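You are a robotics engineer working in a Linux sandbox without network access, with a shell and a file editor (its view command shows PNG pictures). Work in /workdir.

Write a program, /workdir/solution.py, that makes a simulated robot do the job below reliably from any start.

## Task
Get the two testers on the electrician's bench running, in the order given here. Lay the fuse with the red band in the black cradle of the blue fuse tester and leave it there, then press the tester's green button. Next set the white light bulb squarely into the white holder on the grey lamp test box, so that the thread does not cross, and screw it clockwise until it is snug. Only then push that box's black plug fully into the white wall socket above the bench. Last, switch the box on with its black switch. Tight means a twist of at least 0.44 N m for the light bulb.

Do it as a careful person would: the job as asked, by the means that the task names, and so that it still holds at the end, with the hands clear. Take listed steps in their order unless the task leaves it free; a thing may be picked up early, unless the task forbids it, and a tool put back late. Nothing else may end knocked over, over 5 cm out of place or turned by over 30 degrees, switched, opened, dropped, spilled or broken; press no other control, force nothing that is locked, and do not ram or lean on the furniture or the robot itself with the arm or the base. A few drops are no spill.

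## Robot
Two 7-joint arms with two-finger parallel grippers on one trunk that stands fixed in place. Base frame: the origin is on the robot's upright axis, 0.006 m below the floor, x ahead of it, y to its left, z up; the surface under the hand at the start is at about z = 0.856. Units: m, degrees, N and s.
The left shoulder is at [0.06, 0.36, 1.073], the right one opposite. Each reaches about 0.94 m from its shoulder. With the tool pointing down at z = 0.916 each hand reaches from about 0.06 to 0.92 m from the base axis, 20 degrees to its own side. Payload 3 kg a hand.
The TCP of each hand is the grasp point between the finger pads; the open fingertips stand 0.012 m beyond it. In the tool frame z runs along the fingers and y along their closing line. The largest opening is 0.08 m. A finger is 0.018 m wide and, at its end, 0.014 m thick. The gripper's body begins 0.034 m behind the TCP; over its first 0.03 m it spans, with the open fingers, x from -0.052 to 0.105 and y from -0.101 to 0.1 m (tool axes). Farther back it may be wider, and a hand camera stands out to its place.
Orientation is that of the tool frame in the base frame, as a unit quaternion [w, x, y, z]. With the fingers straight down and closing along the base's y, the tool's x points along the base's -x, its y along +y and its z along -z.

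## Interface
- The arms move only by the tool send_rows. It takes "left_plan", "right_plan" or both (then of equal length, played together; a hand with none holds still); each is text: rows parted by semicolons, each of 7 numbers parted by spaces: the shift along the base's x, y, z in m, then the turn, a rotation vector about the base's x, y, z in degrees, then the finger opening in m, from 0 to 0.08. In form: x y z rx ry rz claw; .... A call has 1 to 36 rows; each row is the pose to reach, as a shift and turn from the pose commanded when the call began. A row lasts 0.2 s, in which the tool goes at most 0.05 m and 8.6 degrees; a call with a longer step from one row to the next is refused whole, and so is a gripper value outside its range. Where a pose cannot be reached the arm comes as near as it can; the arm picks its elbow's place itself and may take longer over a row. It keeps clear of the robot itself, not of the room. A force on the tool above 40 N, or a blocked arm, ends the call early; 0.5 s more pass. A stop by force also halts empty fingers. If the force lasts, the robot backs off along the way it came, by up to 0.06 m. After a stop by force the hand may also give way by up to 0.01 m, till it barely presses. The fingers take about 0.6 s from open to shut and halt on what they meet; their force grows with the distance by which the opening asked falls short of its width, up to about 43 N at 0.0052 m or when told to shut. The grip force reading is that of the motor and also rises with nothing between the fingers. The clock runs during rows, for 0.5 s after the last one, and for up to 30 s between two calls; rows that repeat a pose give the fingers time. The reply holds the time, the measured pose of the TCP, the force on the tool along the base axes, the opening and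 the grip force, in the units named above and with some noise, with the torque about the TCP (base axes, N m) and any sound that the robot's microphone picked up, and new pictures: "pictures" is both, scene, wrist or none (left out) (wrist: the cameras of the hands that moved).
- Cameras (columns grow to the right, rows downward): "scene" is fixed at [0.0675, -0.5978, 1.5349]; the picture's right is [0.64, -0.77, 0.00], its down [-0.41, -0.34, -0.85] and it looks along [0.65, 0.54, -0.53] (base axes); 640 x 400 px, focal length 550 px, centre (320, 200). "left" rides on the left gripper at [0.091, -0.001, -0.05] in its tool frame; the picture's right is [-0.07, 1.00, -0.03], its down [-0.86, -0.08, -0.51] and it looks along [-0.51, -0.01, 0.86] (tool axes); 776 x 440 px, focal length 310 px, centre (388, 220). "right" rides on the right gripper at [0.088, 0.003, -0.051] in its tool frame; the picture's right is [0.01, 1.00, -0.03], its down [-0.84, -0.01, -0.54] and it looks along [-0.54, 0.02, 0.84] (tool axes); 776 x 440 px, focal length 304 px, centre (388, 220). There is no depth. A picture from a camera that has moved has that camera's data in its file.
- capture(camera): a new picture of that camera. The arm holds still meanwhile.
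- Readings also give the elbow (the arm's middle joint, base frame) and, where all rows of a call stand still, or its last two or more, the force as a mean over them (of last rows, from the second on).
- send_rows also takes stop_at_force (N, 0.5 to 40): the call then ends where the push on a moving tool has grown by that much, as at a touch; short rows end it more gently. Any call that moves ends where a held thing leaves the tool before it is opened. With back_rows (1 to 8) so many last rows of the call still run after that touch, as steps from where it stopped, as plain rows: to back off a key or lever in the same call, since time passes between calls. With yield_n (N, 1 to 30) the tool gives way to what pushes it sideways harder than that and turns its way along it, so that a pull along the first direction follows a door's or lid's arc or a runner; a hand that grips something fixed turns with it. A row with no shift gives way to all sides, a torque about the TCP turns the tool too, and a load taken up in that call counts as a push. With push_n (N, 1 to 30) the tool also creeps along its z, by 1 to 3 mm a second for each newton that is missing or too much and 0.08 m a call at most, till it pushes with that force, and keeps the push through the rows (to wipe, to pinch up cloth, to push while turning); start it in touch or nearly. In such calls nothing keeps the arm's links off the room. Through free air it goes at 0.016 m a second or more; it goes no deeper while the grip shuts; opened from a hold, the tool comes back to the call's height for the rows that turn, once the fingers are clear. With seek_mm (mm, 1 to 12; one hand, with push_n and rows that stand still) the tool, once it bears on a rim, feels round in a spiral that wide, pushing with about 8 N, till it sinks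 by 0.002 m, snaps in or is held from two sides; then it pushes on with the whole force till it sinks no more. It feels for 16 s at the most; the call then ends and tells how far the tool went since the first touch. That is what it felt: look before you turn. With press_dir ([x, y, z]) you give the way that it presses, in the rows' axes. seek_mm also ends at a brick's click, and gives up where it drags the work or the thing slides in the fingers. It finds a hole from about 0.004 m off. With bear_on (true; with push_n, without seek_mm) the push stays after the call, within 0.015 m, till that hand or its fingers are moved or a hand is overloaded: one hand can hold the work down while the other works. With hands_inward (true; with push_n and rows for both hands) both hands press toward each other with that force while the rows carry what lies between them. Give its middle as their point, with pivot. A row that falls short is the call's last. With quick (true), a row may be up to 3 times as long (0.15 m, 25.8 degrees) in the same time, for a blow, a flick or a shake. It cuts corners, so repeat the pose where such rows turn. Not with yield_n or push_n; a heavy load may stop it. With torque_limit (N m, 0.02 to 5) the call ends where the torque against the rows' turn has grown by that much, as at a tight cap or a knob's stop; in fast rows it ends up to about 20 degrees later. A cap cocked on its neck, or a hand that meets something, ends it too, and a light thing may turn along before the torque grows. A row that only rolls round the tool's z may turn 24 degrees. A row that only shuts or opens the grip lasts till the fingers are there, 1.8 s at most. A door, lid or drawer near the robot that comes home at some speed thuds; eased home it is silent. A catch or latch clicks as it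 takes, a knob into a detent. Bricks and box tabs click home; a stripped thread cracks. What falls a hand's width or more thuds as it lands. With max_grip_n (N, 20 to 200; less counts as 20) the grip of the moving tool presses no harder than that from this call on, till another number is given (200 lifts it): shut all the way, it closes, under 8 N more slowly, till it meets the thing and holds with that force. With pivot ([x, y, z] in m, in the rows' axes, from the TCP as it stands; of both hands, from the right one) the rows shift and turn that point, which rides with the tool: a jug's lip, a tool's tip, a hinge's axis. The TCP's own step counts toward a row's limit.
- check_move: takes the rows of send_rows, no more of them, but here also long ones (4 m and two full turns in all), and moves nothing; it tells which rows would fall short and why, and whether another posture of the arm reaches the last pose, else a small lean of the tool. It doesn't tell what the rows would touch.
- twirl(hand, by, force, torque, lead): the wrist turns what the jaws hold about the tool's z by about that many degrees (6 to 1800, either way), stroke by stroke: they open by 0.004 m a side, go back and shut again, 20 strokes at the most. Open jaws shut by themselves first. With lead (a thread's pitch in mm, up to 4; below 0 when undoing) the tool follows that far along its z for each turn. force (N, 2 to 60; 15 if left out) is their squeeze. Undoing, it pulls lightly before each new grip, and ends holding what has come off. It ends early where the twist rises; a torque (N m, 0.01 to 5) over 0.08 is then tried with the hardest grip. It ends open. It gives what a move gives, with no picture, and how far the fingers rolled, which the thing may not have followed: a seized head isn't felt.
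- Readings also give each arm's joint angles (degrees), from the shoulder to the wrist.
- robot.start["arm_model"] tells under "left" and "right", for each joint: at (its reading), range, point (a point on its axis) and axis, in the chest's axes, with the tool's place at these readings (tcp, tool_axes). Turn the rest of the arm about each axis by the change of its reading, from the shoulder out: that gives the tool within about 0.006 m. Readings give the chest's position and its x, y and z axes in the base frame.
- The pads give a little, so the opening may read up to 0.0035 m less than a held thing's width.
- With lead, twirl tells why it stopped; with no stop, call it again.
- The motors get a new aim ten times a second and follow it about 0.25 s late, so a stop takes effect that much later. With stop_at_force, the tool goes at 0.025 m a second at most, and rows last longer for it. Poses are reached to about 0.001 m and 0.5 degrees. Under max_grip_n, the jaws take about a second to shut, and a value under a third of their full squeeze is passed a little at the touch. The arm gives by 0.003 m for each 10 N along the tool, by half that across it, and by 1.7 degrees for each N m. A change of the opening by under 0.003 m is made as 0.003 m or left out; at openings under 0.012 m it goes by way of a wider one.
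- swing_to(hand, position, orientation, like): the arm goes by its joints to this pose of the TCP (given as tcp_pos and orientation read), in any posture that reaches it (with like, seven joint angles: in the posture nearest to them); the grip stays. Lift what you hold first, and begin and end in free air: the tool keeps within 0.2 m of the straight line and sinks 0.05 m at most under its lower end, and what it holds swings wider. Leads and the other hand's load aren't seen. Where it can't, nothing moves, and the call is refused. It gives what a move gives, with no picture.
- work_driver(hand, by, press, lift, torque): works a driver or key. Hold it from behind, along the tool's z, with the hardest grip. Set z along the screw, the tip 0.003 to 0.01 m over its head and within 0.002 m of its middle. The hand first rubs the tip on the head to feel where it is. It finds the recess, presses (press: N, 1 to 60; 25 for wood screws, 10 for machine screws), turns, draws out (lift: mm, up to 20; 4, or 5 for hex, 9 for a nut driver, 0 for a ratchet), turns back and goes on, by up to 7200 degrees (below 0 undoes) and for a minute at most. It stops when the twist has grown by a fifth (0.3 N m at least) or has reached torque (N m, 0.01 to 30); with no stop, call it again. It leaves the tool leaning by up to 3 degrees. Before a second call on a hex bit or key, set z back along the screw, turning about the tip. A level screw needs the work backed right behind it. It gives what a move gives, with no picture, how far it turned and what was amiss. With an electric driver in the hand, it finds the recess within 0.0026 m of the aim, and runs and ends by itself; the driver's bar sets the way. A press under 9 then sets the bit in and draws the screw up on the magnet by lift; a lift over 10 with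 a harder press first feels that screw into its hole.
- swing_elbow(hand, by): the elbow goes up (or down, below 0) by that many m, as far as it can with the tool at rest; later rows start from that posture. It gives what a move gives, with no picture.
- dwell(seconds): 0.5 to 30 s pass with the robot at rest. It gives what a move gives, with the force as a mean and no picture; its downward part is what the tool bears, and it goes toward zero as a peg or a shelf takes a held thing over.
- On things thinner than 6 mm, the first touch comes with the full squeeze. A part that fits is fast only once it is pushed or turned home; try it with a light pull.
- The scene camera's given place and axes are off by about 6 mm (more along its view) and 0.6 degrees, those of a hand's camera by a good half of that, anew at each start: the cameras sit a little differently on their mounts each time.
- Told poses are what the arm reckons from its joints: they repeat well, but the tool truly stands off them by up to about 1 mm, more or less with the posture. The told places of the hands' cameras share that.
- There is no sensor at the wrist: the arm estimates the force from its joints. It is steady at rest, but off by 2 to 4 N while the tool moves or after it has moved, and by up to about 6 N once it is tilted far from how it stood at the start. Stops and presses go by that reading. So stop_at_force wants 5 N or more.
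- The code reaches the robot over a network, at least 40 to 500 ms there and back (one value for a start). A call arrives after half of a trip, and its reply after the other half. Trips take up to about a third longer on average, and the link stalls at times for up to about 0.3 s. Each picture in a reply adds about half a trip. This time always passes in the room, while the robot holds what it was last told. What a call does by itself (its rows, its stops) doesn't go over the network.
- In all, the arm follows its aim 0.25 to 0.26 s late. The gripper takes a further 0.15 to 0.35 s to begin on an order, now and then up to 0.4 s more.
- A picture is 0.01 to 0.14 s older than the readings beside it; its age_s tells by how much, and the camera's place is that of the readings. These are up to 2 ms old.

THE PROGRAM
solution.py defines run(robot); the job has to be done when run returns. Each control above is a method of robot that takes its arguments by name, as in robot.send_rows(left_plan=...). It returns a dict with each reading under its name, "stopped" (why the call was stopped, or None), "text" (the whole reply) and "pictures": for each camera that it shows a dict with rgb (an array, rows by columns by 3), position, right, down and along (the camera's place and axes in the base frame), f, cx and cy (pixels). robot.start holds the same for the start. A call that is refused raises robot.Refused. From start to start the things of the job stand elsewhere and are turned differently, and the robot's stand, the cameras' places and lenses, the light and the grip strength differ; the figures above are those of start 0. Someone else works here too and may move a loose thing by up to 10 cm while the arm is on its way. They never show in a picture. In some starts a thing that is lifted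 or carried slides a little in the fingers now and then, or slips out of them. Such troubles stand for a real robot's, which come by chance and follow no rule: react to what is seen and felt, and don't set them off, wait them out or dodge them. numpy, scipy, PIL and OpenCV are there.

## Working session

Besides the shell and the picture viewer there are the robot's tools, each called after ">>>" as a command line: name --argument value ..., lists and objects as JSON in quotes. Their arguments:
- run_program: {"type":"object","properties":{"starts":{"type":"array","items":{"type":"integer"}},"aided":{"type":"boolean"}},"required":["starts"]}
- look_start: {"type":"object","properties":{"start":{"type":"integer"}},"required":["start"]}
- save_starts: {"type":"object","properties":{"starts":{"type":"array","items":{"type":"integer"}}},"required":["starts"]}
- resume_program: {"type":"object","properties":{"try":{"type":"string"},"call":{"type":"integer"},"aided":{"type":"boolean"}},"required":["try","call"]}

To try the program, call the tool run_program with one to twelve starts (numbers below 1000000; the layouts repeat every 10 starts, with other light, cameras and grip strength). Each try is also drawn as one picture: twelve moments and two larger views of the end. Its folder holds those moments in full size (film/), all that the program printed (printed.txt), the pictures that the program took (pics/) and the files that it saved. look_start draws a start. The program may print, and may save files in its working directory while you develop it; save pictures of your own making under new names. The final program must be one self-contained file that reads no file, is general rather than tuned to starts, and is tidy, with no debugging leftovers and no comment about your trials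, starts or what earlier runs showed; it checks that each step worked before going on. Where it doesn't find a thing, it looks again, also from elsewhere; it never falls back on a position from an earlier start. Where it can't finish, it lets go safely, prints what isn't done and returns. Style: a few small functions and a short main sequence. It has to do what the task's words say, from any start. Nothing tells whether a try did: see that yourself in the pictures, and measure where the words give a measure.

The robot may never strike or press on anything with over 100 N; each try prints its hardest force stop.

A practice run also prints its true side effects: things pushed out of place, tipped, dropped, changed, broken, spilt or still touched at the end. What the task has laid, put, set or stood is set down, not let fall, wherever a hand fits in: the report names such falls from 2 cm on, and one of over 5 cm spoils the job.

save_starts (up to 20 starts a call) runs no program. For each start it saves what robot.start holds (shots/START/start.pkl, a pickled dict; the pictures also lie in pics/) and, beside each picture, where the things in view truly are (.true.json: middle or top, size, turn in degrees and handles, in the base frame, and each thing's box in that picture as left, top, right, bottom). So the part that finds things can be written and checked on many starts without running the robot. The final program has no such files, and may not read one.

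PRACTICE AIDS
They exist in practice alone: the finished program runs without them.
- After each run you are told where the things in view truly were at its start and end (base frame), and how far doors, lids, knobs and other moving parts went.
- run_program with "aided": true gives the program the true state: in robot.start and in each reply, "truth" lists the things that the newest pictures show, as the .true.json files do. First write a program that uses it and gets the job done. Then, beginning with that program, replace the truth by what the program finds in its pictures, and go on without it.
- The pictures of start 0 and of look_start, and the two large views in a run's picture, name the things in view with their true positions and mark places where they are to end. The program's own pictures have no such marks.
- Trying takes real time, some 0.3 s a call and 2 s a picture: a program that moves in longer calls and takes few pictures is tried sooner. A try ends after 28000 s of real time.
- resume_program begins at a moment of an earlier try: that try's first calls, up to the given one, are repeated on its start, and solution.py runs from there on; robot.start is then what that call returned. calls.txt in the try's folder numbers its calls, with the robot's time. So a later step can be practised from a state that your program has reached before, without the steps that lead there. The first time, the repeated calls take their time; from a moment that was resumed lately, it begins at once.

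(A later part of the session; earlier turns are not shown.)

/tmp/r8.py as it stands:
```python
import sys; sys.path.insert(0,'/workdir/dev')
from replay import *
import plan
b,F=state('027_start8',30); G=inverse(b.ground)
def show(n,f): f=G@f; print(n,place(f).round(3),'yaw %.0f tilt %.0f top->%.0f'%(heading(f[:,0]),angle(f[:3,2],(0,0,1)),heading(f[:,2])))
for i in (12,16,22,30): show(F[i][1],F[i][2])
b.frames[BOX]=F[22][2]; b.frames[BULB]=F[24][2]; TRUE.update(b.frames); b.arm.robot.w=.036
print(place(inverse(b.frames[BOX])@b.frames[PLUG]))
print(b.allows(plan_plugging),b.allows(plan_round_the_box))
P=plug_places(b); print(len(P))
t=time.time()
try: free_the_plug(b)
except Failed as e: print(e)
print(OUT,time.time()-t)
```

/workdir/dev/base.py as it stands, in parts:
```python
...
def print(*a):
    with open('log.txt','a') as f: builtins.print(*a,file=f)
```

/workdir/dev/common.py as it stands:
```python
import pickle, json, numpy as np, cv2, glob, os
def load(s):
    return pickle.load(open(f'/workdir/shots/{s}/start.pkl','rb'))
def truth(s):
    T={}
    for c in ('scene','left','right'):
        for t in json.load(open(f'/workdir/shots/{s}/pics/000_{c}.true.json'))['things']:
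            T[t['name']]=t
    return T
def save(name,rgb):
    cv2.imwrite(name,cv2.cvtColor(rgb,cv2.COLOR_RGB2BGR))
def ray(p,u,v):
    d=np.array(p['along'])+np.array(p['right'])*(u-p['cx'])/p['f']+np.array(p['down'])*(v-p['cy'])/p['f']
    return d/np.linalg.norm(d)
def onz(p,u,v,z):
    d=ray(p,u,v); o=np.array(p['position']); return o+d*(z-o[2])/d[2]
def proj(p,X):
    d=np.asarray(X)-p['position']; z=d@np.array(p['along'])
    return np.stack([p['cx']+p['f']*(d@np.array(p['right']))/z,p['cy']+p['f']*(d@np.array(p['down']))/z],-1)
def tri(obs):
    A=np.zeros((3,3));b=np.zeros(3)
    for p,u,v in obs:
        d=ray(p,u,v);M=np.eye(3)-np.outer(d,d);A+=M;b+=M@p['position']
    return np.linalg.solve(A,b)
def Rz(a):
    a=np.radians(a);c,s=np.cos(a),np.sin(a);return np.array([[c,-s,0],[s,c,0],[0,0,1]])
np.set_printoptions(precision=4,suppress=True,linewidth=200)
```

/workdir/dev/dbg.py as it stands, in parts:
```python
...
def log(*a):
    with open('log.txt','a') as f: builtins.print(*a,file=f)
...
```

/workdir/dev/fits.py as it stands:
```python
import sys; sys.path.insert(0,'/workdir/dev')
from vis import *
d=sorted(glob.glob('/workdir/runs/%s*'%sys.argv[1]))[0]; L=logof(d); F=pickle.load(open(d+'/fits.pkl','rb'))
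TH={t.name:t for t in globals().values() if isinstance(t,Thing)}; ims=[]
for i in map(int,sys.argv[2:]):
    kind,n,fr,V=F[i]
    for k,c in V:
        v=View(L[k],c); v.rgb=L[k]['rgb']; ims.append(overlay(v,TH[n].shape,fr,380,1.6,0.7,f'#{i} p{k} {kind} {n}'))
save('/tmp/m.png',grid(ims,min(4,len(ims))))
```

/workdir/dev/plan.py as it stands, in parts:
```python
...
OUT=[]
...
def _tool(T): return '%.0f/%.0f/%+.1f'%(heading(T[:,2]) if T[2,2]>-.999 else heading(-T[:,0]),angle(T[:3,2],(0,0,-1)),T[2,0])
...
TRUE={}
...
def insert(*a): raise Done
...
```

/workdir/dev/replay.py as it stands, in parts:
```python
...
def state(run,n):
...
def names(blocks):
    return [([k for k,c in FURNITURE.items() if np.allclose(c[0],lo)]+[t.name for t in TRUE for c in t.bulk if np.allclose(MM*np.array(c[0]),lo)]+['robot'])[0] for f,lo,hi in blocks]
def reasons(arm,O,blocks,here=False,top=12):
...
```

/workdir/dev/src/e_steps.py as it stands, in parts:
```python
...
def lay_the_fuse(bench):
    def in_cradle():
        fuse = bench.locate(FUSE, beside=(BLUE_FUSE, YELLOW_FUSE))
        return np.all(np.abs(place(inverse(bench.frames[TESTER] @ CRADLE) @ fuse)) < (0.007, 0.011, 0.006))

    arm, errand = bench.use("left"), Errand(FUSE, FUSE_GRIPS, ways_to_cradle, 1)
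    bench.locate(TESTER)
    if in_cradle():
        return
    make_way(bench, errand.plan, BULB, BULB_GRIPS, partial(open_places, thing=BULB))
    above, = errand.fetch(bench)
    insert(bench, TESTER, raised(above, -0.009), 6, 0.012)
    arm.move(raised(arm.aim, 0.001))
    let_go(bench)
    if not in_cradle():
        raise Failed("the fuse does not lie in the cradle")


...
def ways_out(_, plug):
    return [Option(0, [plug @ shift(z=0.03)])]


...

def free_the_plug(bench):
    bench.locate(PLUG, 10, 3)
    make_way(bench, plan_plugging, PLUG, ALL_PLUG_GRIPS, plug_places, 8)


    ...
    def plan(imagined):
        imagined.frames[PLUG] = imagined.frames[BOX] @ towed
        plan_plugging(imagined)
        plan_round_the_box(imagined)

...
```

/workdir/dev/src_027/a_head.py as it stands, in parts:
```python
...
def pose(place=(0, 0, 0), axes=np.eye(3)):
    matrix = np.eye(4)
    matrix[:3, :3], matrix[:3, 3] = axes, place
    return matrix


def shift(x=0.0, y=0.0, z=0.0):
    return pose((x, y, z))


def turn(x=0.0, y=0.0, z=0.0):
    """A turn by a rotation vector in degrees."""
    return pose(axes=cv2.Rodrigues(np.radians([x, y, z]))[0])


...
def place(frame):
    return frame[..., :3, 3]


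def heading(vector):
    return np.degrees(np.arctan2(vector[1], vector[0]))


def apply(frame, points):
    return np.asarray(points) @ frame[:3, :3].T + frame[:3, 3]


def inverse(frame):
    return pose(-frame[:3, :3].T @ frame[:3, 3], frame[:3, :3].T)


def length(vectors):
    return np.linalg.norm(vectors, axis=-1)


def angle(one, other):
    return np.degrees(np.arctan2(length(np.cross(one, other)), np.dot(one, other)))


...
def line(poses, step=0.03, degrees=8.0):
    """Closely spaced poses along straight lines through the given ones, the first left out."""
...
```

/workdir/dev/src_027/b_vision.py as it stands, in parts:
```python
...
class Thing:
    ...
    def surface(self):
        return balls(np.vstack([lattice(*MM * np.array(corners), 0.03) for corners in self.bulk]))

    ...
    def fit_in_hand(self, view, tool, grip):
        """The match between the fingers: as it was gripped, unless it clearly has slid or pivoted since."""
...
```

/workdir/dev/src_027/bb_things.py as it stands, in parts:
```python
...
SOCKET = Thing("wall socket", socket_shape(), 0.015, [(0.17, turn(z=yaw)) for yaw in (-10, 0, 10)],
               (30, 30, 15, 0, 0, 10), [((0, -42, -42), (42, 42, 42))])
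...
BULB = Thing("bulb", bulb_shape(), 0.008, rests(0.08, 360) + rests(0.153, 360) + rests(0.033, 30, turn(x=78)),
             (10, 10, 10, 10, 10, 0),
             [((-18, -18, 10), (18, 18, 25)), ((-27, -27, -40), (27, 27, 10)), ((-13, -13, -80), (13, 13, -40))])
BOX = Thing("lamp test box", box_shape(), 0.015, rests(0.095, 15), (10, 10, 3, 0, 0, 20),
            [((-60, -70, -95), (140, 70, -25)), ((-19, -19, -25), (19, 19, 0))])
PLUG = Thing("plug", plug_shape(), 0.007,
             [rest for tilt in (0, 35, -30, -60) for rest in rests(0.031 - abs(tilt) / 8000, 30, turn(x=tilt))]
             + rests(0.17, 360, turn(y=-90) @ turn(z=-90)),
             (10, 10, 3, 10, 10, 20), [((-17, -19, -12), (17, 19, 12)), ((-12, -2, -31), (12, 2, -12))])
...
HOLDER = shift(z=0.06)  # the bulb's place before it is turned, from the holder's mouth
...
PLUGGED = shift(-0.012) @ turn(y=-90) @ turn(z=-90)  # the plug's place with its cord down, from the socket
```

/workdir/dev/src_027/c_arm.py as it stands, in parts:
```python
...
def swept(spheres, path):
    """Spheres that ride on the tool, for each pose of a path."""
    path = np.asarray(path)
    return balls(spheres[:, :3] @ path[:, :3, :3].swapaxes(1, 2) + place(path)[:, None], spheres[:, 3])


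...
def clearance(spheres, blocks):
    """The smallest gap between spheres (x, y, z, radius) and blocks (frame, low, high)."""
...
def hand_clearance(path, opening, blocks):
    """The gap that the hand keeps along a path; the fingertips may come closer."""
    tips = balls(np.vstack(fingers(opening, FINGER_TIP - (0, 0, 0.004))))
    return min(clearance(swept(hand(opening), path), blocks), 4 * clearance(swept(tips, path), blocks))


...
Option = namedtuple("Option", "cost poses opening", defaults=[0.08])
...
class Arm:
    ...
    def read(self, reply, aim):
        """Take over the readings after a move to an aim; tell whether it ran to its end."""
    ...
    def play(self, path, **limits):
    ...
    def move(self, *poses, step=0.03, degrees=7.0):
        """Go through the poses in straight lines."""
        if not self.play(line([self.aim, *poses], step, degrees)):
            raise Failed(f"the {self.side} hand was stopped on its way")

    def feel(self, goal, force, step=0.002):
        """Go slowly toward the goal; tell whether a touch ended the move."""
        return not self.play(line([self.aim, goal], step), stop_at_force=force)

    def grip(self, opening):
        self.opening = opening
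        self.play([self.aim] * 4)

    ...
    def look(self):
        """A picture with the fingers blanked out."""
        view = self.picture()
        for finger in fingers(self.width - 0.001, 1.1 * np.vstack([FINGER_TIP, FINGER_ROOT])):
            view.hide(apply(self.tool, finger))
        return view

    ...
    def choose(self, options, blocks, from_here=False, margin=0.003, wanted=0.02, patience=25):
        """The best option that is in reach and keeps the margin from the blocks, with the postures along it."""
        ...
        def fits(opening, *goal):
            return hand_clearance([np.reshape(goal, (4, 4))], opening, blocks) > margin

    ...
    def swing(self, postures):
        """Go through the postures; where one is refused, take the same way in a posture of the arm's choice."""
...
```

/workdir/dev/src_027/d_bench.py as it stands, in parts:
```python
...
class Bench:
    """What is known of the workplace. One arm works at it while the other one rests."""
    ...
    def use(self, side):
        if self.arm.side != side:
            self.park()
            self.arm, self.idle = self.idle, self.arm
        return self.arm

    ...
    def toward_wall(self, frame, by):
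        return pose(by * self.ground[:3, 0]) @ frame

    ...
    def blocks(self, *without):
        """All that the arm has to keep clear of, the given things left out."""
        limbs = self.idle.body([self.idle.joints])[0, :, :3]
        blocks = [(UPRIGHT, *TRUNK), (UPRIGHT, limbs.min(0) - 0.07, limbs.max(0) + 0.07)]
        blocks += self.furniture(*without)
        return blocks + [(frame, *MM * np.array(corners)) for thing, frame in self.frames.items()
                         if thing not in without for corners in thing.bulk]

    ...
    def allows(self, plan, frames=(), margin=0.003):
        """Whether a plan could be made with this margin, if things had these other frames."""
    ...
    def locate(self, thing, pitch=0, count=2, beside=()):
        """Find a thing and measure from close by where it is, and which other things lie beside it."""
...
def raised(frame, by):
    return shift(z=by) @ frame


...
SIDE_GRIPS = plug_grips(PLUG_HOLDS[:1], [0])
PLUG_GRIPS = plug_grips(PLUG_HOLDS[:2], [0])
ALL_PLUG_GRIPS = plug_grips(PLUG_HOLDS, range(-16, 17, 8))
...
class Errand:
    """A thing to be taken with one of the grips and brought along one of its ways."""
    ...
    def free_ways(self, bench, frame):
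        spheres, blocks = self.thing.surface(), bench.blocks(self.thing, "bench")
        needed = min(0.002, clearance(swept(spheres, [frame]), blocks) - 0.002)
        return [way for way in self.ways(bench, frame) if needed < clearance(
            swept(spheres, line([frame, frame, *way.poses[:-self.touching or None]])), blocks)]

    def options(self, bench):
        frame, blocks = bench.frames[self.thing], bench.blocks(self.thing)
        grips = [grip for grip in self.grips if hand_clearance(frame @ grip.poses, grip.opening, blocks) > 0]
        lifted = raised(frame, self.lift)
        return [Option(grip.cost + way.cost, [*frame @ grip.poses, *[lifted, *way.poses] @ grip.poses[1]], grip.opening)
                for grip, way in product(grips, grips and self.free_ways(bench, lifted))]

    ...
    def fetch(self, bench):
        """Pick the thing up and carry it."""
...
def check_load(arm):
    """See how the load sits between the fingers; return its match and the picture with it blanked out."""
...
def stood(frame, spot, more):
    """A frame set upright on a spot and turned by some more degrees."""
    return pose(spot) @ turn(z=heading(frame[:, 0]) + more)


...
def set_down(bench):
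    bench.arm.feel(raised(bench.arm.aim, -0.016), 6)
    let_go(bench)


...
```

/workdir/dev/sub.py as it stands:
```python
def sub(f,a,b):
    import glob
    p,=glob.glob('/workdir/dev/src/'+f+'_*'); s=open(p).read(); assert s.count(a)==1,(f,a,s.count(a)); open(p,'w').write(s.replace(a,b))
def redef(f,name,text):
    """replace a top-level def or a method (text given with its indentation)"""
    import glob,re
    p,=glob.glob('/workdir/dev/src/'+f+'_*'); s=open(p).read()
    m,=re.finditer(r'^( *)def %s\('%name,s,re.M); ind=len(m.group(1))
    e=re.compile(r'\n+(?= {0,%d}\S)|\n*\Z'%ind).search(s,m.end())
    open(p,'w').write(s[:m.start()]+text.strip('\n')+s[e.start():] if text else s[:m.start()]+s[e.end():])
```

```bash
cd /workdir && cat >> /tmp/r8.py <<'E'
O=Errand(PLUG,ALL_PLUG_GRIPS,ways_out).options(b); print(len(O)); reasons(b.arm,O,b.blocks(PLUG))
f=b.frames[PLUG]; bl=b.blocks(PLUG); N=names(bl)
R=sorted(((hand_clearance(f@g.poses,g.opening,bl),i) for i,g in enumerate(ALL_PLUG_GRIPS)),reverse=True)[:12]
for c,i in R:
    g=ALL_PLUG_GRIPS[i]; print('%.0f'%(c*1000),g.opening,plan._tool(f@g.poses[1]),N[np.argmin([hand_clearance(f@g.poses,g.opening,[x]) for x in bl])])
n=0
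for e in P[:60]:
    if b.allows(plan_plugging,{PLUG:e},.008): show('ok',e); n+=1
    if n>6: break
E
python3 /tmp/r8.py | tail -n +10
```

```text
0
8 0.068 74/16/+0.1 lamp test box
6 0.068 86/8/+0.1 lamp test box
3 0.068 74/16/+0.1 lamp test box
1 0.068 86/8/+0.1 lamp test box
-0 0.068 156/3/+0.1 lamp test box
-1 0.054 66/23/+0.2 lamp test box
-1 0.054 66/23/-0.2 lamp test box
-2 0.068 41/17/-0.1 lamp test box
-3 0.068 -28/7/-0.1 lamp test box
-3 0.068 -28/7/+0.1 lamp test box
-3 0.068 23/10/+0.1 lamp test box
-3 0.068 23/10/-0.1 lamp test box
ok [-0.086 -0.082  0.031] yaw 25 tilt 0 top->0
ok [-0.112 -0.082  0.031] yaw 25 tilt 0 top->0
ok [-0.06  -0.053  0.031] yaw 25 tilt 0 top->0
ok [-0.086 -0.053  0.031] yaw 25 tilt 0 top->0
ok [-0.086 -0.082  0.031] yaw 55 tilt 0 top->0
ok [-0.086 -0.082  0.031] yaw -5 tilt 0 top->0
ok [-0.06  -0.053  0.031] yaw -5 tilt 0 top->0
```

```bash
cd /workdir && cat > /tmp/r8.py <<'E'
import sys; sys.path.insert(0,'/workdir/dev')
from replay import *
import plan
b,F=state('027_start8',30); G=inverse(b.ground)
def show(n,f): f=G@f; print(n,place(f).round(3),'yaw %.0f tilt %.0f top->%.0f'%(heading(f[:,0]),angle(f[:3,2],(0,0,1)),heading(f[:,2])))
b.frames[BOX]=F[22][2]; b.frames[BULB]=F[24][2]; TRUE.update(b.frames); b.arm.robot.w=.036
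ends=[b.ground@shift(-.086,-.082,.031)@turn(z=25)]
E=Errand(PLUG,ALL_PLUG_GRIPS,partial(ways_down,ends)); print(len(E.free_ways(b,raised(b.frames[PLUG],.012))))
O=E.options(b); print(len(O)); reasons(b.arm,O,b.blocks(PLUG))
print(clearance(swept(PLUG.surface(),[b.frames[PLUG]]),b.blocks(PLUG,'bench')))
E
python3 /tmp/r8.py
```

```text
2
8
0.004616686376482701
```

```bash
cd /workdir && python3 - <<'E'
import sys; sys.path.insert(0,'dev')
from sub import *
redef('d','make_way','''
def make_way(bench, plan, thing, grips, places, springs=()):
    """While a plan is blocked, move the thing to a place with which it is not, if possible however it springs back."""
    def ample(count, *changes):
        ends = (end for end in places(bench) if all(
            bench.allows(plan, {thing: spare}, 0.008)
            for spare in (*(end @ change for change in changes), bench.toward_wall(end, 0.005), end)))
        return list(islice(ends, count))[-6:]

    side = bench.arm.side
    for count in (6, 12, 18):
        if bench.allows(plan):
            return
        frame, ends = bench.frames[thing], ample(count, *springs) or ample(count)
        tilt = inverse(stood(frame, place(frame), 0)) @ frame
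        bench.use("right")
        Errand(thing, grips, partial(ways_down, [*ends, *(end @ tilt for end in ends)])).fetch(bench)
        set_down(bench)
        bench.locate(thing, 10, 3)
        bench.use(side)
''')
sub('e',"""    return [Option(0, [plug @ shift(z=0.03)])]""","""    return [Option(0, [plug @ shift(z=0.03)]), Option(0, [raised(plug, 0.03)])]""")
redef('e','free_the_plug','''
def shift_the_plug(bench):
    springs = [shift(z=-0.006) @ turn(x=-45), turn(z=8), turn(z=-8)]
    make_way(bench, plan_plugging, PLUG, ALL_PLUG_GRIPS, plug_places, springs)


def free_the_plug(bench):
    bench.locate(PLUG, 10, 3)
    shift_the_plug(bench)
''')
sub('e',"""        make_way(bench, plan_plugging, PLUG, ALL_PLUG_GRIPS, plug_places, 8)
""","""        shift_the_plug(bench)
""")
E
cat > /tmp/r8.py <<'E'
import sys; sys.path.insert(0,'/workdir/dev')
from replay import *
import plan
for k in (0,1):
    b,F=state('027_start8',30); G=inverse(b.ground); OUT.clear()
    if k: b.frames[BOX]=F[22][2]; b.frames[BULB]=F[24][2]
    else: b.frames[BULB]=b.frames[BOX]@HOLDER
    TRUE.update(b.frames); b.arm.robot.w=.036
    t=time.time()
    try: free_the_plug(b)
    except Failed as e: print(e)
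    print(OUT,time.time()-t)
E
python3 /tmp/r8.py
```

```text
['[c7.2 74/16/+0.1>74/16/+0.1 gap8 o68 n7 0s]', 'put plug [-0.09 -0.08] 25', '[c1.7 -23/34/+0.3>153/13/-0.2 gap17 o54 n7 5s]', 'put plug [-0.17 -0.11] 25'] 111.4133551120758
['[c6.2 86/8/+0.1>86/8/+0.1 gap6 o68 n7 0s]', 'put plug [-0.09 -0.08] 25', '[c1.7 -23/34/+0.3>153/13/-0.2 gap17 o54 n7 5s]', 'put plug [-0.17 -0.11] 25'] 97.44360494613647
```

```bash
cd /workdir && cat > /tmp/r8.py <<'E'
import sys; sys.path.insert(0,'/workdir/dev')
from replay import *
import plan
b,F=state('027_start8',30); G=inverse(b.ground); b.frames[BULB]=b.frames[BOX]@HOLDER; TRUE.update(b.frames)
print(place(b.ground),heading(b.ground[:,0]), apply(G,(.06,-.36,1.07)))
for xy in ((-.09,-.08),(-.15,-.05)):
    print(xy,[(yaw,int(b.allows(plan_plugging,{PLUG:b.ground@shift(*xy,.025)@turn(z=yaw)@turn(x=-45)},.008))) for yaw in range(-65,150,30)])
b.frames[PLUG]=b.ground@shift(-.09,-.08,.025)@turn(z=85)@turn(x=-45)
O=Errand(PLUG,PLUG_GRIPS,ways_to_socket,1).options(b); reasons(b.arm,O,b.blocks(PLUG))
b.frames[PLUG]=b.frames[SOCKET]@PLUGGED
O=Errand(PLUG,SIDE_GRIPS,ways_out,lift=0).options(b); reasons(b.arm,O,b.blocks(PLUG),top=30)
E
python3 /tmp/r8.py | cut -c1-220
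```

```text
[ 0.9113 -0.4656  0.8546] -0.8318774377904874 [-0.8527  0.0932  0.2154]
(-0.09, -0.08) [(-65, 0), (-35, 0), (-5, 0), (25, 0), (55, 0), (85, 0), (115, 0), (145, 0)]
(-0.15, -0.05) [(-65, 0), (-35, 0), (-5, 0), (25, 0), (55, 0), (85, 0), (115, 0), (145, 0)]
  -6/35/+0.6>-1/100/-1.0 {'hand lamp test box -1': 12, 'hand lamp test box -0': 6, 'hand lamp test box -2': 6, 'hand wall socket 2': 2, 'lost6': 2}
  -6/25/+0.4>-1/110/-0.9 {'hand lamp test box 3': 11, 'lost7': 9, 'lost6': 6, 'hand wall socket -3': 2, 'hand wall socket 2': 2}
  -6/35/-0.6>-1/100/+1.0 {'hand lamp test box -5': 32}
  -1/40/-0.6>-1/40/-0.6 {'OK 29/45 limb drawer cabinet 100 gap 16': 1, 'OK 28/45 limb drawer cabinet 85 gap 16': 1, 'OK 28/44 limb drawer cabinet 105 gap 28': 1, 'OK 27/44 limb drawer cabinet 89 gap 28': 1}
  -1/50/-0.8>-1/50/-0.8 {'OK 29/45 limb lamp test box 110 gap 16': 1, 'OK 28/45 limb lamp test box 110 gap 16': 1, 'OK 30/44 limb lamp test box 113 gap 32': 1, 'OK 26/44 limb lamp test box 113 gap 32': 1}
  -1/60/-0.9>-1/60/-0.9 {'OK 19/29 limb parts bin 81 gap 18': 1, 'OK 19/34 limb parts bin 89 gap 18': 1, 'OK 19/29 limb parts bin 82 gap 35': 1, 'OK 19/34 limb lamp test box 86 gap 35': 1}
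  -1/70/-0.9>-1/70/-0.9 {'OK 35/35 limb parts bin 80 gap 21': 1, 'OK 28/35 limb parts bin 84 gap 22': 1, 'OK 31/31 limb parts bin 76 gap 20': 1, 'OK 24/31 limb parts bin 80 gap 28': 1}
  -1/70/+0.9>-1/70/+0.9 {'OK 23/23 limb parts bin 112 gap 22': 1, 'OK 14/23 limb drawer cabinet 112 gap 22': 1, 'OK 24/24 limb parts bin 108 gap 37': 1, 'OK 17/24 limb parts bin 113 gap 38': 1}
  -1/60/+0.9>-1/60/+0.9 {'OK 9/34 limb drawer cabinet 80 gap 18': 1, 'OK 9/31 limb parts bin 89 gap 18': 1, 'OK 20/48 limb drawer cabinet 90 gap 35': 1, 'OK 10/33 limb parts bin 88 gap 35': 1}
  -1/40/+0.6>-1/40/+0.6 {'OK 11/11 limb drawer cabinet 100 gap 7': 1, 'OK 11/11 limb drawer cabinet 84 gap 7': 1, 'OK 12/12 limb drawer cabinet 105 gap 14': 1, 'OK 12/12 limb drawer cabinet 89 gap 14': 1}
  -1/100/-1.0>-1/100/-1.0 {'lost3': 2, 'OK 1/2 limb parts bin 70 gap 8': 1, 'no 0/1 limb lamp test box -31 gap 7': 1}
  -1/50/+0.8>-1/50/+0.8 {'OK 12/12 limb lamp test box 110 gap 16': 2, 'OK 12/12 limb lamp test box 113 gap 32': 2}
  -1/80/+1.0>-1/80/+1.0 {'unreach': 2, 'lost3': 1, 'OK 7/7 limb drawer cabinet 23 gap 26': 1}
  -1/80/-1.0>-1/80/-1.0 {'unreach': 4}
  -1/90/-1.0>-1/90/-1.0 {'unreach': 2, 'hand lamp test box 3': 2}
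  -1/90/+1.0>-1/90/+1.0 {'unreach': 4}
```

```bash
cd /workdir && sed -n '/^#23 /,/^.304 /p' runs/027_start3/log.txt | sed 's/ M \[[^]]*\]//' | cut -c1-150 | sed -n '1,16p;36,50p'; cat dev/e8.py | head -40; python3 - <<'E'
import sys; sys.path.insert(0,'/workdir/dev')
from replay import *
b,F=state('027_start3',26); G=inverse(b.ground)
def show(n,f): f=G@f; print(n,place(f).round(3),'yaw %.0f tilt %.0f top->%.0f'%(heading(f[:,0]),angle(f[:3,2],(0,0,1)),heading(f[:,2])))
for i,f in enumerate(F):
    if f[1] in('plug','lamp test box') and f[0]=='fit': show(f'{i} {f[1]}',f[2])
print(apply(G,[0.6461, -0.6708, 0.896]))
E
```

```text
#23 [268] fit plug sup 0.68 ev 155 err [-1.5  1.1  0.1] yaw 131 tilt 45.1 (true 129 45)
. allows True
# chose of 312 cost 2.9 head 44 lean 35 xz -0.6 -> head -5 lean 100 xz 1.0 gap 5 open 0.054
.269 swing_to r t 553.6 [0.577, -0.6491, 0.9461] F [1.5, -1.4, -0.1] w 0.08 q [-41, 12, 11, 129, 63, 24, -101] dq 1.4   
.270 swing_to r t 555.2 [0.5827, -0.6457, 0.9771] F [-1.4, -1.3, -0.5] w 0.08 q [-52, 8, 26, 134, 31, 10, -74] dq 1.5   
.271 swing_to r t 557.1 [0.687, -0.6468, 0.9268] F [0.2, -0.4, -0.2] w 0.08 q [-77, 47, 55, 102, -4, 39, -73] dq 1.0   
.272 send_rows r t 559.0 [0.6871, -0.647, 0.9263] F [-0.1, -1.1, 0.5] w 0.0539 q [-77, 47, 55, 102, -3, 39, -73]    
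.273 picture 42
#24 [273] confirm plug sup 0.72 ev 59 err [-1.   1.7 -1.2] yaw 131 tilt 45.0 (true 129 45)
.274 send_rows r t 565.0 [0.7084, -0.6268, 0.8842] F [0.4, -0.8, 0.1] w 0.0539 q [-71, 52, 51, 101, -5, 34, -72]  {'stop_at_force': 9}  
.275 send_rows r t 567.0 [0.7083, -0.6268, 0.8844] F [0.3, -0.5, 0.1] w 0.0354 q [-71, 52, 51, 101, -5, 34, -72]    
.276 send_rows r t 568.3 [0.7084, -0.6264, 0.8958] F [-0.5, -1.0, -1.0] w 0.0354 q [-72, 50, 52, 101, -5, 35, -72]    
.277 picture 43
#25 [277] held plug sup 0.59 ev 25 err [-0.8  0.6 -0.7] yaw 131 tilt 45.0 (true 129 45)
#    slide [-0.2 -0.   0.1] [ 0.1  0.  -0.2] w 0.0354
# chose of 24 cost 1.7 head 44 lean 35 xz -0.6 -> head -5 lean 100 xz 1.0 gap 22 open 0.045
.297 swing_to r t 594.3 [0.6495, -0.65, 1.0288] F [-0.3, -1.5, -2.1] w 0.0357 q [-69, 16, 45, 118, 113, 17, 40] dq 3.9   
.298 swing_to r t 595.8 [0.6619, -0.6479, 1.0309] F [-0.8, -1.0, -2.1] w 0.0357 q [-66, 17, 41, 118, 137, 24, 23] dq 3.1   
.299 swing_to r t 597.0 [0.6825, -0.6503, 1.0278] F [-0.4, 0.6, -2.2] w 0.0357 q [-66, 21, 39, 120, 145, 42, 12] dq 3.3   
.300 swing_to r t 598.2 [0.7038, -0.6523, 1.0252] F [-1.3, 1.0, -1.3] w 0.0357 q [-67, 30, 39, 119, 147, 59, 4] dq 2.0   
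.301 picture 44
#26 [301] held plug sup 0.65 ev 30 err [ 0.3 -0.6  0.5] yaw -93 tilt 90.8 (true -93 90)
#    slide [0.3 0.8 0.1] [ 2.   0.6 -0.2] w 0.0357
#27 [301] confirm wall socket sup 0.77 ev 64 err [ 1.1 -0.6 -1.5] yaw -4 tilt 0.0 (true -93 90)
.302 send_rows r t 600.0 [0.7143, -0.6546, 1.0238] F [-1.4, 0.7, -2.2] w 0.0357 q [-66, 31, 39, 116, 148, 57, 3]    
!303 send_rows r t 604.7 [0.7398, -0.6566, 1.0248] F [-5.9, 1.9, 2.2] w 0.0354 q [-63, 34, 38, 111, 147, 55, 3]  {'stop_at_force': 36} snap stopped in
.304 send_rows r t 607.4 [0.7398, -0.6566, 1.0248] F [-1.7, 0.9, -0.7] w 0.0516 q [-63, 34, 38, 111, 147, 55, 3]    

def run(robot):
    b=Bench(robot); find_the_bench(b); arm=b.right
    variants=[(90,40,0,0),(90,30,0,0),(90,20,0,0),(70,40,0,0),(90,35,0,.08),(90,30,-12,0)]
    for side,pitch,roll,opening in variants:
      try:
        P=b.locate(arm,BOX,20,1)@SWITCH; before=dict(TRUTH['lamp test box'])
        R=lean(side,pitch)@turn(x=roll); opts=[]
        s=(.0172-.018*np.sin(np.radians(pitch))-.014*abs(R[2,1]))/np.cos(np.radians(pitch))
        hook=shift(0,-.0233-.0065*abs(np.cos(np.radians(side))),-.0163)@R@shift(-.009*np.sign(R[2,0]),.044*(opening>0),s-.012)
        for r in(0,180):
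            h=hook@turn(z=r)
            opts.append(Option(0,P@[shift(y=-.006)@h@shift(z=-.05),shift(y=-.004)@h,shift(y=.001)@h,shift(0,.001,.012)@h,shift(0,0,.024)@h],opening))
        way=arm.begin(opts,b.blocks(arm),wanted=.01); arm.feel(way.poses[1],8); arm.sounds=''
        F=[]
        for p in line(list(way.poses[1:]),.0061): arm.play([p]*3); F.append(SPY.last['right_contact_force'])
        arm.look(); s=arm.sounds; top=arm.aim
        arm.move(raised(top@shift(z=-.03),.01),raised(top@shift(z=-.03),.04))
        down=P@shift(0,-.028,.03)@lean(90,30)
        arm.begin([Option(0,[down@shift(z=-.03),raised(down,-.024)],0)],b.blocks(arm),wanted=.005); arm.look(); t=TRUTH['lamp test box']
        arm.sounds=''; arm.move(down); arm.feel(raised(down,-.024),25); arm.move(down@shift(z=-.05))
        log('#>',side,pitch,roll,opening,'up:',s,'down:',arm.sounds,'box moved',(1000*np.subtract(t['centre'],before['centre'])).round(),t['yaw']-before['yaw'],'Fz',np.array(F)[:,2],'Fy',(np.array(F)@P[:3,1]).round(1))
      except Failed as e: log('#>',side,pitch,roll,opening,e)
    log('#>',TRUTH['lamp test switch'])
1 lamp test box [-0.163  0.181  0.094] yaw 1 tilt 0 top->0
3 plug [-0.035  0.063  0.029] yaw 118 tilt 13 top->-135
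5 lamp test box [-0.165  0.182  0.095] yaw 1 tilt 0 top->0
8 lamp test box [-0.178  0.199  0.096] yaw -6 tilt 0 top->0
9 lamp test box [-0.178  0.198  0.096] yaw -5 tilt 0 top->0
15 plug [-0.057  0.069  0.031] yaw 113 tilt 11 top->-158
19 plug [-0.054  0.066  0.031] yaw 115 tilt 7 top->22
22 plug [-0.052  0.031  0.023] yaw 137 tilt 45 top->-131
23 plug [-0.052  0.031  0.023] yaw 136 tilt 45 top->-132
28 plug [-0.013 -0.001  0.17 ] yaw -90 tilt 90 top->180
29 lamp test box [-0.191  0.183  0.096] yaw -23 tilt 0 top->0
30 lamp test box [-0.205  0.196  0.095] yaw -31 tilt 0 top->0
[-0.1144 -0.0241  0.0413]
```

```bash
cd /workdir && cat > dev/e9.py <<'E'

def restore(robot,runname,n):
    F=pickle.load(open(f'/workdir/runs/{runname}/fits.pkl','rb')); TH={t.name:t for t in globals().values() if isinstance(t,Thing)}; b=Bench(robot)
    L=pickle.load(open(f'/workdir/runs/{runname}/log.pkl','rb'))
    for kind,name,fr,V in F[:n+1]:
        if kind=='fit': b.frames[TH[name]]=fr
        if kind=='fit' and name=='wall socket': b.ground=raised(fr,-.17)
    k,cam=V[-1]; p=L[k]; r=p['reply']; w,x,y,z=r['right_orientation']; T=pose(r['right_tcp_pos'],Rotation.from_quat([x,y,z,w]).as_matrix())
    told=pose(p['position'],np.transpose([p[a] for a in('right','down','along')])); b.arm.mount_error=inverse(T)@cam@inverse(told)@T
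    b.arm.aim=b.arm.tool
    if kind=='held': b.arm.load=TH[name],inverse(fr)@b.arm.tool; b.arm.opening=0
    return b
def run(robot):
    b=restore(robot,'027_start3',25); arm=b.arm
    def pitch(g): return -np.degrees(np.arctan2(g[1,2],-g[2,2]))
    for T0,T1,p1,force in ((25,35,35,10),(-15,-35,-40,15),(10,35,35,20),(-15,-35,-40,15),(15,35,35,10)):
        g=arm.load[1]; g1=pose(place(g))@turn(x=pitch(g)-p1)@pose(-place(g))@g; O=[]
        for yaw,(x,y) in product((136,170,200,235,270),((-.12,-.02),(-.09,-.02))):
            tip=b.ground@shift(x,y)@turn(z=yaw); P=lambda T:tip@turn(x=T)@shift(z=.031)
            O.append(Option(yaw/300,[raised(arm.aim,.02),raised(P(T0),.03)@g,raised(P(T0),.008)@g,P(T0)@g,P(T1)@g1],.045))
        way,Q=arm.choose(O,b.blocks(PLUG),from_here=True,margin=0)
        arm.swing(Q[len(line([arm.tool,*way.poses[:3]])):0:-3][::-1])
        arm.play([arm.aim]*3,max_grip_n=20); log('#> grip',SPY.last['right_grasp_force'],arm.width)
        arm.feel(raised(way.poses[3],-.012),force); dz=arm.tool[2,3]-way.poses[3][2,3]; Fs=[SPY.last['right_contact_force']]
        path=line([arm.aim,raised(way.poses[4],-.003)],.002,2)
        for k in range(0,len(path),8): arm.play(path[k:k+8]); Fs.append(SPY.last['right_contact_force'])
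        arm.play(line([arm.aim,raised(arm.aim,.012)],.004),max_grip_n=200); arm.load=PLUG,g1; check_load(arm)
        log('#>',T0,T1,'p %.0f -> %.0f (want %d)'%(pitch(g),pitch(arm.load[1]),p1),'dz %.1f'%(dz*1000),_tool(way.poses[3]),'grip at',(place(arm.load[1])*1000).round(1),'Fz',np.array(Fs)[:,2],'Fh',length(np.array(Fs)[:,:2]).round(1))
E
dev/mk dev/e9.py
```

```text
(no output)
```

>>> resume_program --try "027_start3" --call 277 --aided true

```text
start 3: the program crashed; ended at 569 s after 0 calls; force stops 0; side effects: lamp tester plug is still touched; picture: runs/028_start3/film.png
truly, at the start (base frame, m): red fuse middle [0.545, -0.101, 0.864], turned -105.0 degrees; fuse cradle top [0.383, 0.004, 0.896], turned -95.0 degrees; fuse test button middle [0.464, -0.049, 0.9], slid to -0.0 (shut 0.0, open 0.004); lamp test box middle [0.656, -0.464, 0.902], turned -4.0 degrees; lamp test box plug middle [0.735, -0.589, 0.876], turned 113.0 degrees; lamp test box socket middle [0.774, -0.659, 1.025], turned -93.0 degrees; lamp test switch middle [0.7, -0.55, 0.884], turned to -0.0 degrees (shut 0.0, open 50.0); clips drawer middle [0.695, -0.454, 1.442], slid to 0.0253 (shut 0.0, open 0.128); glands drawer middle [0.701, -0.354, 1.442], slid to 0.0254 (shut 0.0, open 0.128); earths drawer middle [0.721, -0.455, 1.377], slid to 0.0 (shut 0.0, open 0.128); saddles drawer middle [0.721, -0.455, 1.312], slid to -0.0 (shut 0.0, open 0.128); studs drawer middle [0.726, -0.355, 1.377], slid to 0.0 (shut 0.0, open 0.128); crimps drawer middle [0.726, -0.355, 1.312], slid to 0.0 (shut 0.0, open 0.128); crimps packet middle [0.729, -0.355, 1.31], turned -93.0 degrees; markers drawer middle [0.721, -0.455, 1.247], slid to -0.0 (shut 0.0, open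 0.128); pins drawer middle [0.707, -0.254, 1.377], slid to 0.0252 (shut 0.0, open 0.128)
truly, at the end (base frame, m): red fuse middle [0.545, -0.101, 0.864], turned -105.0 degrees; fuse cradle top [0.383, 0.004, 0.896], turned -95.0 degrees; fuse test button middle [0.464, -0.049, 0.9], slid to -0.0 (shut 0.0, open 0.004); lamp test box middle [0.65, -0.449, 0.902], turned -9.0 degrees; lamp test box plug middle [0.72, -0.617, 0.882], turned 129.0 degrees; lamp test box socket middle [0.774, -0.659, 1.025], turned -93.0 degrees; lamp test switch middle [0.687, -0.538, 0.884], turned to -0.0 degrees (shut 0.0, open 50.0); lamp test box cord middle [0.739, -0.529, 0.882]; light bulb middle [0.611, -0.443, 0.981], turned 124.0 degrees; double socket plate middle [0.397, -0.542, 0.868], turned -97.0 degrees; double socket plate middle [0.396, -0.54, 0.859], turned -100.0 degrees; markers drawer middle [0.721, -0.455, 1.247], slid to -0.0 (shut 0.0, open 0.128); markers packet middle [0.734, -0.45, 1.245], turned -80.0 degrees; single back box middle [0.38, -0.367, 0.872], turned -88.0 degrees; double socket plate middle [0.287, -0.528, 0.859], turned -95.0 degrees; double socket plate middle [0.285, -0.529, 0.868], turned -92.0 degrees
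truly, parts that move: fuse test button slides from 0 (shut) to 4 (open) mm: -0 at the start, -0 to -0 on the way, -0 at the end; lamp test switch turns from 0 (shut) to 50 (open) degrees: -0 at the start, -0 to -0 on the way, -0 at the end; clips drawer slides from 0 (shut) to 128 (open) mm: 25.3 at the start, 25.3 to 25.3 on the way, 25.3 at the end; glands drawer slides from 0 (shut) to 128 (open) mm: 25.4 at the start, 25.4 to 25.4 on the way, 25.4 at the end; earths drawer slides from 0 (shut) to 128 (open) mm: 0 at the start, 0 to 0 on the way, 0 at the end; saddles drawer slides from 0 (shut) to 128 (open) mm: -0 at the start, -0 to -0 on the way, -0 at the end; studs drawer slides from 0 (shut) to 128 (open) mm: 0 at the start, 0 to 0 on the way, 0 at the end; crimps drawer slides from 0 (shut) to 128 (open) mm: 0 at the start, 0 to 0 on the way, 0 at the end
Traceback (most recent call last):
  File "solution.py", line 1437, in run
    try: _run2(robot)
         ~~~~~^^^^^^^
  File "solution.py", line 1369, in run
    try: _run(SPY)
         ~~~~^^^^^
  File "solution.py", line 1324, in run
    way,Q=arm.choose(O,b.blocks(PLUG),from_here=True,margin=0)
          ~~~~~~~~~~^^^^^^^^^^^^^^^^^^^^^^^^^^^^^^^^^^^^^^^^^^
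  File "solution.py", line 1394, in g
    r=f(*a,**k)
  File "solution.py", line 617, in choose
    raise Blocked(f"the {self.side} hand finds no clear way")
<run_path>.Blocked: the right hand finds no clear way
```

```bash
cd /workdir && W=220 dev/lg 028
```

```text
=== 028_start3
#! FAILED the right hand finds no clear way
cpu 0 pictures 1
```

```bash
cd /workdir && cat > /tmp/r3.py <<'E'
import sys; sys.path.insert(0,'/workdir/dev')
from replay import *
b,F=state('027_start3',25); arm=b.arm; g=inverse(F[25][2])@arm.tool; b.frames[BULB]=b.frames[BOX]@HOLDER
print(np.degrees([arm.chain.low,arm.chain.high]).round())
def pitch(g): return -np.degrees(np.arctan2(g[1,2],-g[2,2]))
print(pitch(g),place(g))
T0,T1,p1=25,35,35
g1=pose(place(g))@turn(x=pitch(g)-p1)@pose(-place(g))@g; O=[]; print(pitch(g1))
for yaw,(x,y) in product((136,170,200,235,270),((-.12,-.02),(-.09,-.02))):
    tip=b.ground@shift(x,y)@turn(z=yaw); P=lambda T:tip@turn(x=T)@shift(z=.031)
    O.append(Option(yaw/300,[raised(arm.tool,.02),raised(P(T0),.03)@g,raised(P(T0),.008)@g,P(T0)@g,P(T1)@g1],.045))
reasons(arm,O,b.blocks(PLUG),True)
E
python3 /tmp/r3.py
```

```text
[[-164.  -99. -164.    6. -164.  -33. -209.]
 [ 164.   99.  164.  163.  164.  179.  119.]]
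-9.950037268001406 [0.     0.0002 0.0111]
35.0
  -139/35/+0.6>41/0/+0.0 {'hand wall socket -31': 1, 'hand wall socket -36': 1}
  -105/35/+0.6>75/0/+0.0 {'hand wall socket -6': 1, 'hand wall socket -21': 1}
  -75/35/+0.6>105/0/+0.0 {'hand wall socket -4': 1, 'hand wall socket -14': 1}
  -40/35/+0.6>140/0/+0.0 {'hand wall socket -5': 1, 'hand wall socket -11': 1}
  -5/35/+0.6>175/0/+0.0 {'hand wall socket -7': 1, 'hand wall socket -12': 1}
```

```bash
cd /workdir && sed -i 's/((-.12,-.02),(-.09,-.02))/((-.14,-.01),(-.12,-.02))/; s/\[raised(arm.\(aim\|tool\),.02),/[raised(pose((*place(tip)[:2],arm.tool[2,3]),arm.tool[:3,:3]),.02),/' /tmp/r3.py dev/e9.py && python3 /tmp/r3.py | tail -5 && dev/mk dev/e9.py
```

```text
  -75/35/+0.6>105/0/+0.0 {'OK 1/1 limb parts bin 50 gap 6': 1, 'OK 1/1 limb bulb 43 gap 8': 1}
  -40/35/+0.6>140/0/+0.0 {'OK 1/1 limb parts bin 50 gap 17': 1, 'OK 1/1 limb parts bin 53 gap 21': 1}
  -5/35/+0.6>175/0/+0.0 {'OK 1/1 limb parts bin 30 gap 25': 1, 'OK 1/1 limb parts bin 26 gap 26': 1}
  -105/35/+0.6>75/0/+0.0 {'hand drawer cabinet 2': 1, 'no 0/1 limb bulb -8 gap 5': 1}
  -139/35/+0.6>41/0/+0.0 {'hand wall socket -19': 1, 'hand wall socket -31': 1}
```

>>> resume_program --try "027_start3" --call 277 --aided true

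```text
start 3: the program crashed; ended at 588 s after 14 calls; force stops 0; side effects: lamp tester plug is still touched; picture: runs/029_start3/film.png
truly, at the start (base frame, m): red fuse middle [0.545, -0.101, 0.864], turned -105.0 degrees; fuse cradle top [0.383, 0.004, 0.896], turned -95.0 degrees; fuse test button middle [0.464, -0.049, 0.9], slid to -0.0 (shut 0.0, open 0.004); lamp test box middle [0.656, -0.464, 0.902], turned -4.0 degrees; lamp test box plug middle [0.735, -0.589, 0.876], turned 113.0 degrees; lamp test box socket middle [0.774, -0.659, 1.025], turned -93.0 degrees; lamp test switch middle [0.7, -0.55, 0.884], turned to -0.0 degrees (shut 0.0, open 50.0); clips drawer middle [0.695, -0.454, 1.442], slid to 0.0253 (shut 0.0, open 0.128); glands drawer middle [0.701, -0.354, 1.442], slid to 0.0254 (shut 0.0, open 0.128); earths drawer middle [0.721, -0.455, 1.377], slid to 0.0 (shut 0.0, open 0.128); saddles drawer middle [0.721, -0.455, 1.312], slid to -0.0 (shut 0.0, open 0.128); studs drawer middle [0.726, -0.355, 1.377], slid to 0.0 (shut 0.0, open 0.128); crimps drawer middle [0.726, -0.355, 1.312], slid to 0.0 (shut 0.0, open 0.128); crimps packet middle [0.729, -0.355, 1.31], turned -93.0 degrees; markers drawer middle [0.721, -0.455, 1.247], slid to -0.0 (shut 0.0, open 0.128); pins drawer middle [0.707, -0.254, 1.377], slid to 0.0252 (shut 0.0, open 0.128)
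truly, at the end (base frame, m): fuse cradle top [0.383, 0.004, 0.896], turned -95.0 degrees; lamp test box middle [0.644, -0.453, 0.902], turned -13.0 degrees; lamp test box plug middle [0.621, -0.649, 0.879], turned -131.0 degrees; lamp test box socket middle [0.774, -0.659, 1.025], turned -93.0 degrees; lamp test switch middle [0.674, -0.544, 0.884], turned to -0.0 degrees (shut 0.0, open 50.0); lamp test box cord middle [0.684, -0.544, 0.87]; double socket plate middle [0.397, -0.542, 0.868], turned -97.0 degrees; double socket plate middle [0.396, -0.54, 0.859], turned -100.0 degrees; connectors bin middle [0.341, -0.814, 0.89], turned -93.0 degrees; double socket plate middle [0.285, -0.529, 0.868], turned -92.0 degrees; markers drawer middle [0.721, -0.455, 1.247], slid to -0.0 (shut 0.0, open 0.128); markers packet middle [0.734, -0.45, 1.245], turned -80.0 degrees; voltage pen middle [0.409, 0.232, 0.864], turned -83.0 degrees; single back box middle [0.288, -0.36, 0.872], turned -91.0 degrees
truly, parts that move: fuse test button slides from 0 (shut) to 4 (open) mm: -0 at the start, -0 to -0 on the way, -0 at the end; lamp test switch turns from 0 (shut) to 50 (open) degrees: -0 at the start, -0 to -0 on the way, -0 at the end; clips drawer slides from 0 (shut) to 128 (open) mm: 25.3 at the start, 25.3 to 25.3 on the way, 25.3 at the end; glands drawer slides from 0 (shut) to 128 (open) mm: 25.4 at the start, 25.4 to 25.4 on the way, 25.4 at the end; earths drawer slides from 0 (shut) to 128 (open) mm: 0 at the start, 0 to 0 on the way, 0 at the end; saddles drawer slides from 0 (shut) to 128 (open) mm: -0 at the start, -0 to -0 on the way, -0 at the end; studs drawer slides from 0 (shut) to 128 (open) mm: 0 at the start, 0 to 0 on the way, 0 at the end; crimps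 drawer slides from 0 (shut) to 128 (open) mm: 0 at the start, 0 to 0 on the way, 0 at the end
Traceback (most recent call last):
  File "solution.py", line 1437, in run
    try: _run2(robot)
         ~~~~~^^^^^^^
  File "solution.py", line 1369, in run
    try: _run(SPY)
         ~~~~^^^^^
  File "solution.py", line 1324, in run
    way,Q=arm.choose(O,b.blocks(PLUG),from_here=True,margin=0)
          ~~~~~~~~~~^^^^^^^^^^^^^^^^^^^^^^^^^^^^^^^^^^^^^^^^^^
  File "solution.py", line 1394, in g
    r=f(*a,**k)
  File "solution.py", line 617, in choose
    raise Blocked(f"the {self.side} hand finds no clear way")
<run_path>.Blocked: the right hand finds no clear way
```

```bash
cd /workdir && W=220 dev/lg 029
```

```text
=== 029_start3
# chose of 10 cost 0.8 -40/35/0.6 -> 140/0/-0.0 gap 21 open 0.045
#> grip 23.3 0.0357
!9 r t 580.3 [0.6279, -0.6553, 0.8943] F [2.8, -3.1, 3.5] M [0.65, 0.24, -0.39] w 0.0357 {'force': 10} 
#0 [14] held plug sup 0.54 ev 18 err [12. -10.6 -0.8] yaw -134 tilt 45.9 (true -131 5)
# slide [1.5 0.4 3.4] [3.1 10.9 4.] w 0.0354
#> 25 35 p -10 -> 46 (want 35) dz 1.5 -40/35/0.6 grip at [-0.5 3.5 14.4] Fz [3.5 11.8 15.8 16.1] Fh [4.2 5.5 6.7 6.5]
#! FAILED the right hand finds no clear way
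cpu 0 pictures 2
```

```bash
cd /workdir && python3 dev/fits.py 029_start3 0; sed 's/ q \[[^]]*\]//' runs/029_start3/log.txt | sed -n 8,18p | cut -c1-150
```

```text
.7 swing_to r t 576.9 [0.6277, -0.6548, 0.9012] F [2.9, -0.1, 1.9] M [0.55, 0.08, -0.32] w 0.0357 dq 2.0   
.8 send_rows r t 578.1 [0.6279, -0.6545, 0.9016] F [1.3, -0.6, 0.8] M [0.49, -0.05, -0.31] w 0.0357  {'max_grip_n': 20}  
#> grip 23.3 0.0357
!9 send_rows r t 580.3 [0.6279, -0.6553, 0.8943] F [2.8, -3.1, 3.5] M [0.65, 0.24, -0.39] w 0.0357  {'stop_at_force': 10}  stopped in row 8 (right han
.10 send_rows r t 582.5 [0.6267, -0.6526, 0.8958] F [4.6, -3.0, 11.8] M [0.38, -0.09, -0.42] w 0.0357    
.11 send_rows r t 584.8 [0.6253, -0.6517, 0.8949] F [5.9, -3.2, 15.8] M [0.13, 0.03, -0.35] w 0.0357    
.12 send_rows r t 585.8 [0.625, -0.6515, 0.8945] F [6.0, -2.4, 16.1] M [-0.12, 0.02, -0.36] w 0.0357    
.13 send_rows r t 587.3 [0.6219, -0.6499, 0.8974] F [1.5, -0.2, -0.7] M [0.07, -0.05, -0.47] w 0.0354  {'max_grip_n': 200}  
.14 picture 1
#0 [14] held plug sup 0.54 ev 18 err [ 12.  -10.6  -0.8] yaw -134 tilt 45.9 (true -131 5)
#    slide [1.5 0.4 3.4] [ 3.1 10.9  4. ] w 0.0354
```

View /tmp/m.png

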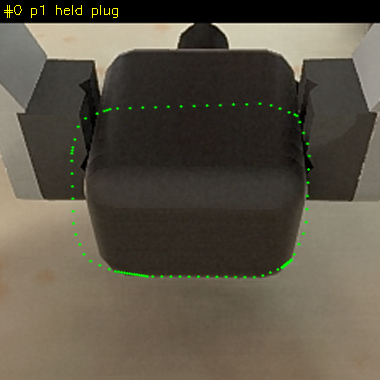

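```bash
cd /workdir && python3 - <<'E'
s=open('dev/e9.py').read()
s=s[:s.index('def run(robot)')]
open('dev/restore.py','w').write(s)
open('dev/e9.py','w').write('''
def run(robot):
    b=restore(robot,'027_start3',25); arm=b.arm
    def pitch(g): return -np.degrees(np.arctan2(g[1,2],-g[2,2]))
    def pitched(g,p): return pose(place(g))@turn(x=pitch(g)-p)@pose(-place(g))@g
    for T0,T1,p1,loose in ((25,35,35,.0002),(-15,-30,-30,.0002),(15,35,35,.0003),(-15,-30,-30,0),(15,35,35,0)):
      try:
        g=arm.load[1]; g1=pitched(g,p1); O=[]
        for yaw,(x,y) in product((100,136,170,200,235,270),((-.14,-.01),(-.12,-.02),(-.17,-.03))):
            tip=b.ground@shift(x,y)@turn(z=yaw); P=lambda T:tip@turn(x=T)@shift(z=.031)
            O.append(Option(abs(yaw-170)/300,[raised(pose((*place(tip)[:2],arm.tool[2,3]),arm.tool[:3,:3]),.02),raised(P(T0),.03)@g,raised(P(T0),.008)@g,P(T0)@g,P(T1)@g1],.045))
        way,Q=arm.choose(O,b.blocks(PLUG),from_here=True,margin=0)
        arm.swing(Q[len(line([arm.tool,*way.poses[:3]])):0:-3][::-1])
        arm.feel(raised(way.poses[3],-.012),6); dz=arm.tool[2,3]-way.poses[3][2,3]; Fs=[SPY.last['right_contact_force']]
        w=arm.width; arm.grip(w+loose); log('#> grip',w,SPY.last['right_grasp_force'],arm.width)
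        path=line([arm.aim,way.poses[4]],.002,2)
        for k in range(0,len(path),6): arm.play(path[k:k+6]); Fs.append(SPY.last['right_contact_force'])
        arm.grip(0); arm.move(raised(arm.aim,.012),step=.004); v=arm.look()
        M=[(PLUG.fit_in_hand(v,arm.tool,pitched(g,p)),p) for p in np.linspace(pitch(g),p1,5)]; log('#>',[(round(p),round(pitch(inverse(m.frame)@arm.tool)),round(m.support,2).item(),round(m.evidence)) for m,p in M])
        arm.load=PLUG,inverse(max(M,key=lambda e:e[0].evidence)[0].frame)@arm.tool; check_load(arm)
        log('#>',T0,T1,'p %.0f -> %.0f (want %d)'%(pitch(g),pitch(arm.load[1]),p1),'dz %.1f'%(dz*1000),_tool(way.poses[3]),'grip at',(place(arm.load[1])*1000).round(1),'Fz',np.array(Fs)[:,2],'Fh',length(np.array(Fs)[:,:2]).round(1))
      except Failed: break
''')
E
dev/mk dev/restore.py dev/e9.py
```

```text
(no output)
```

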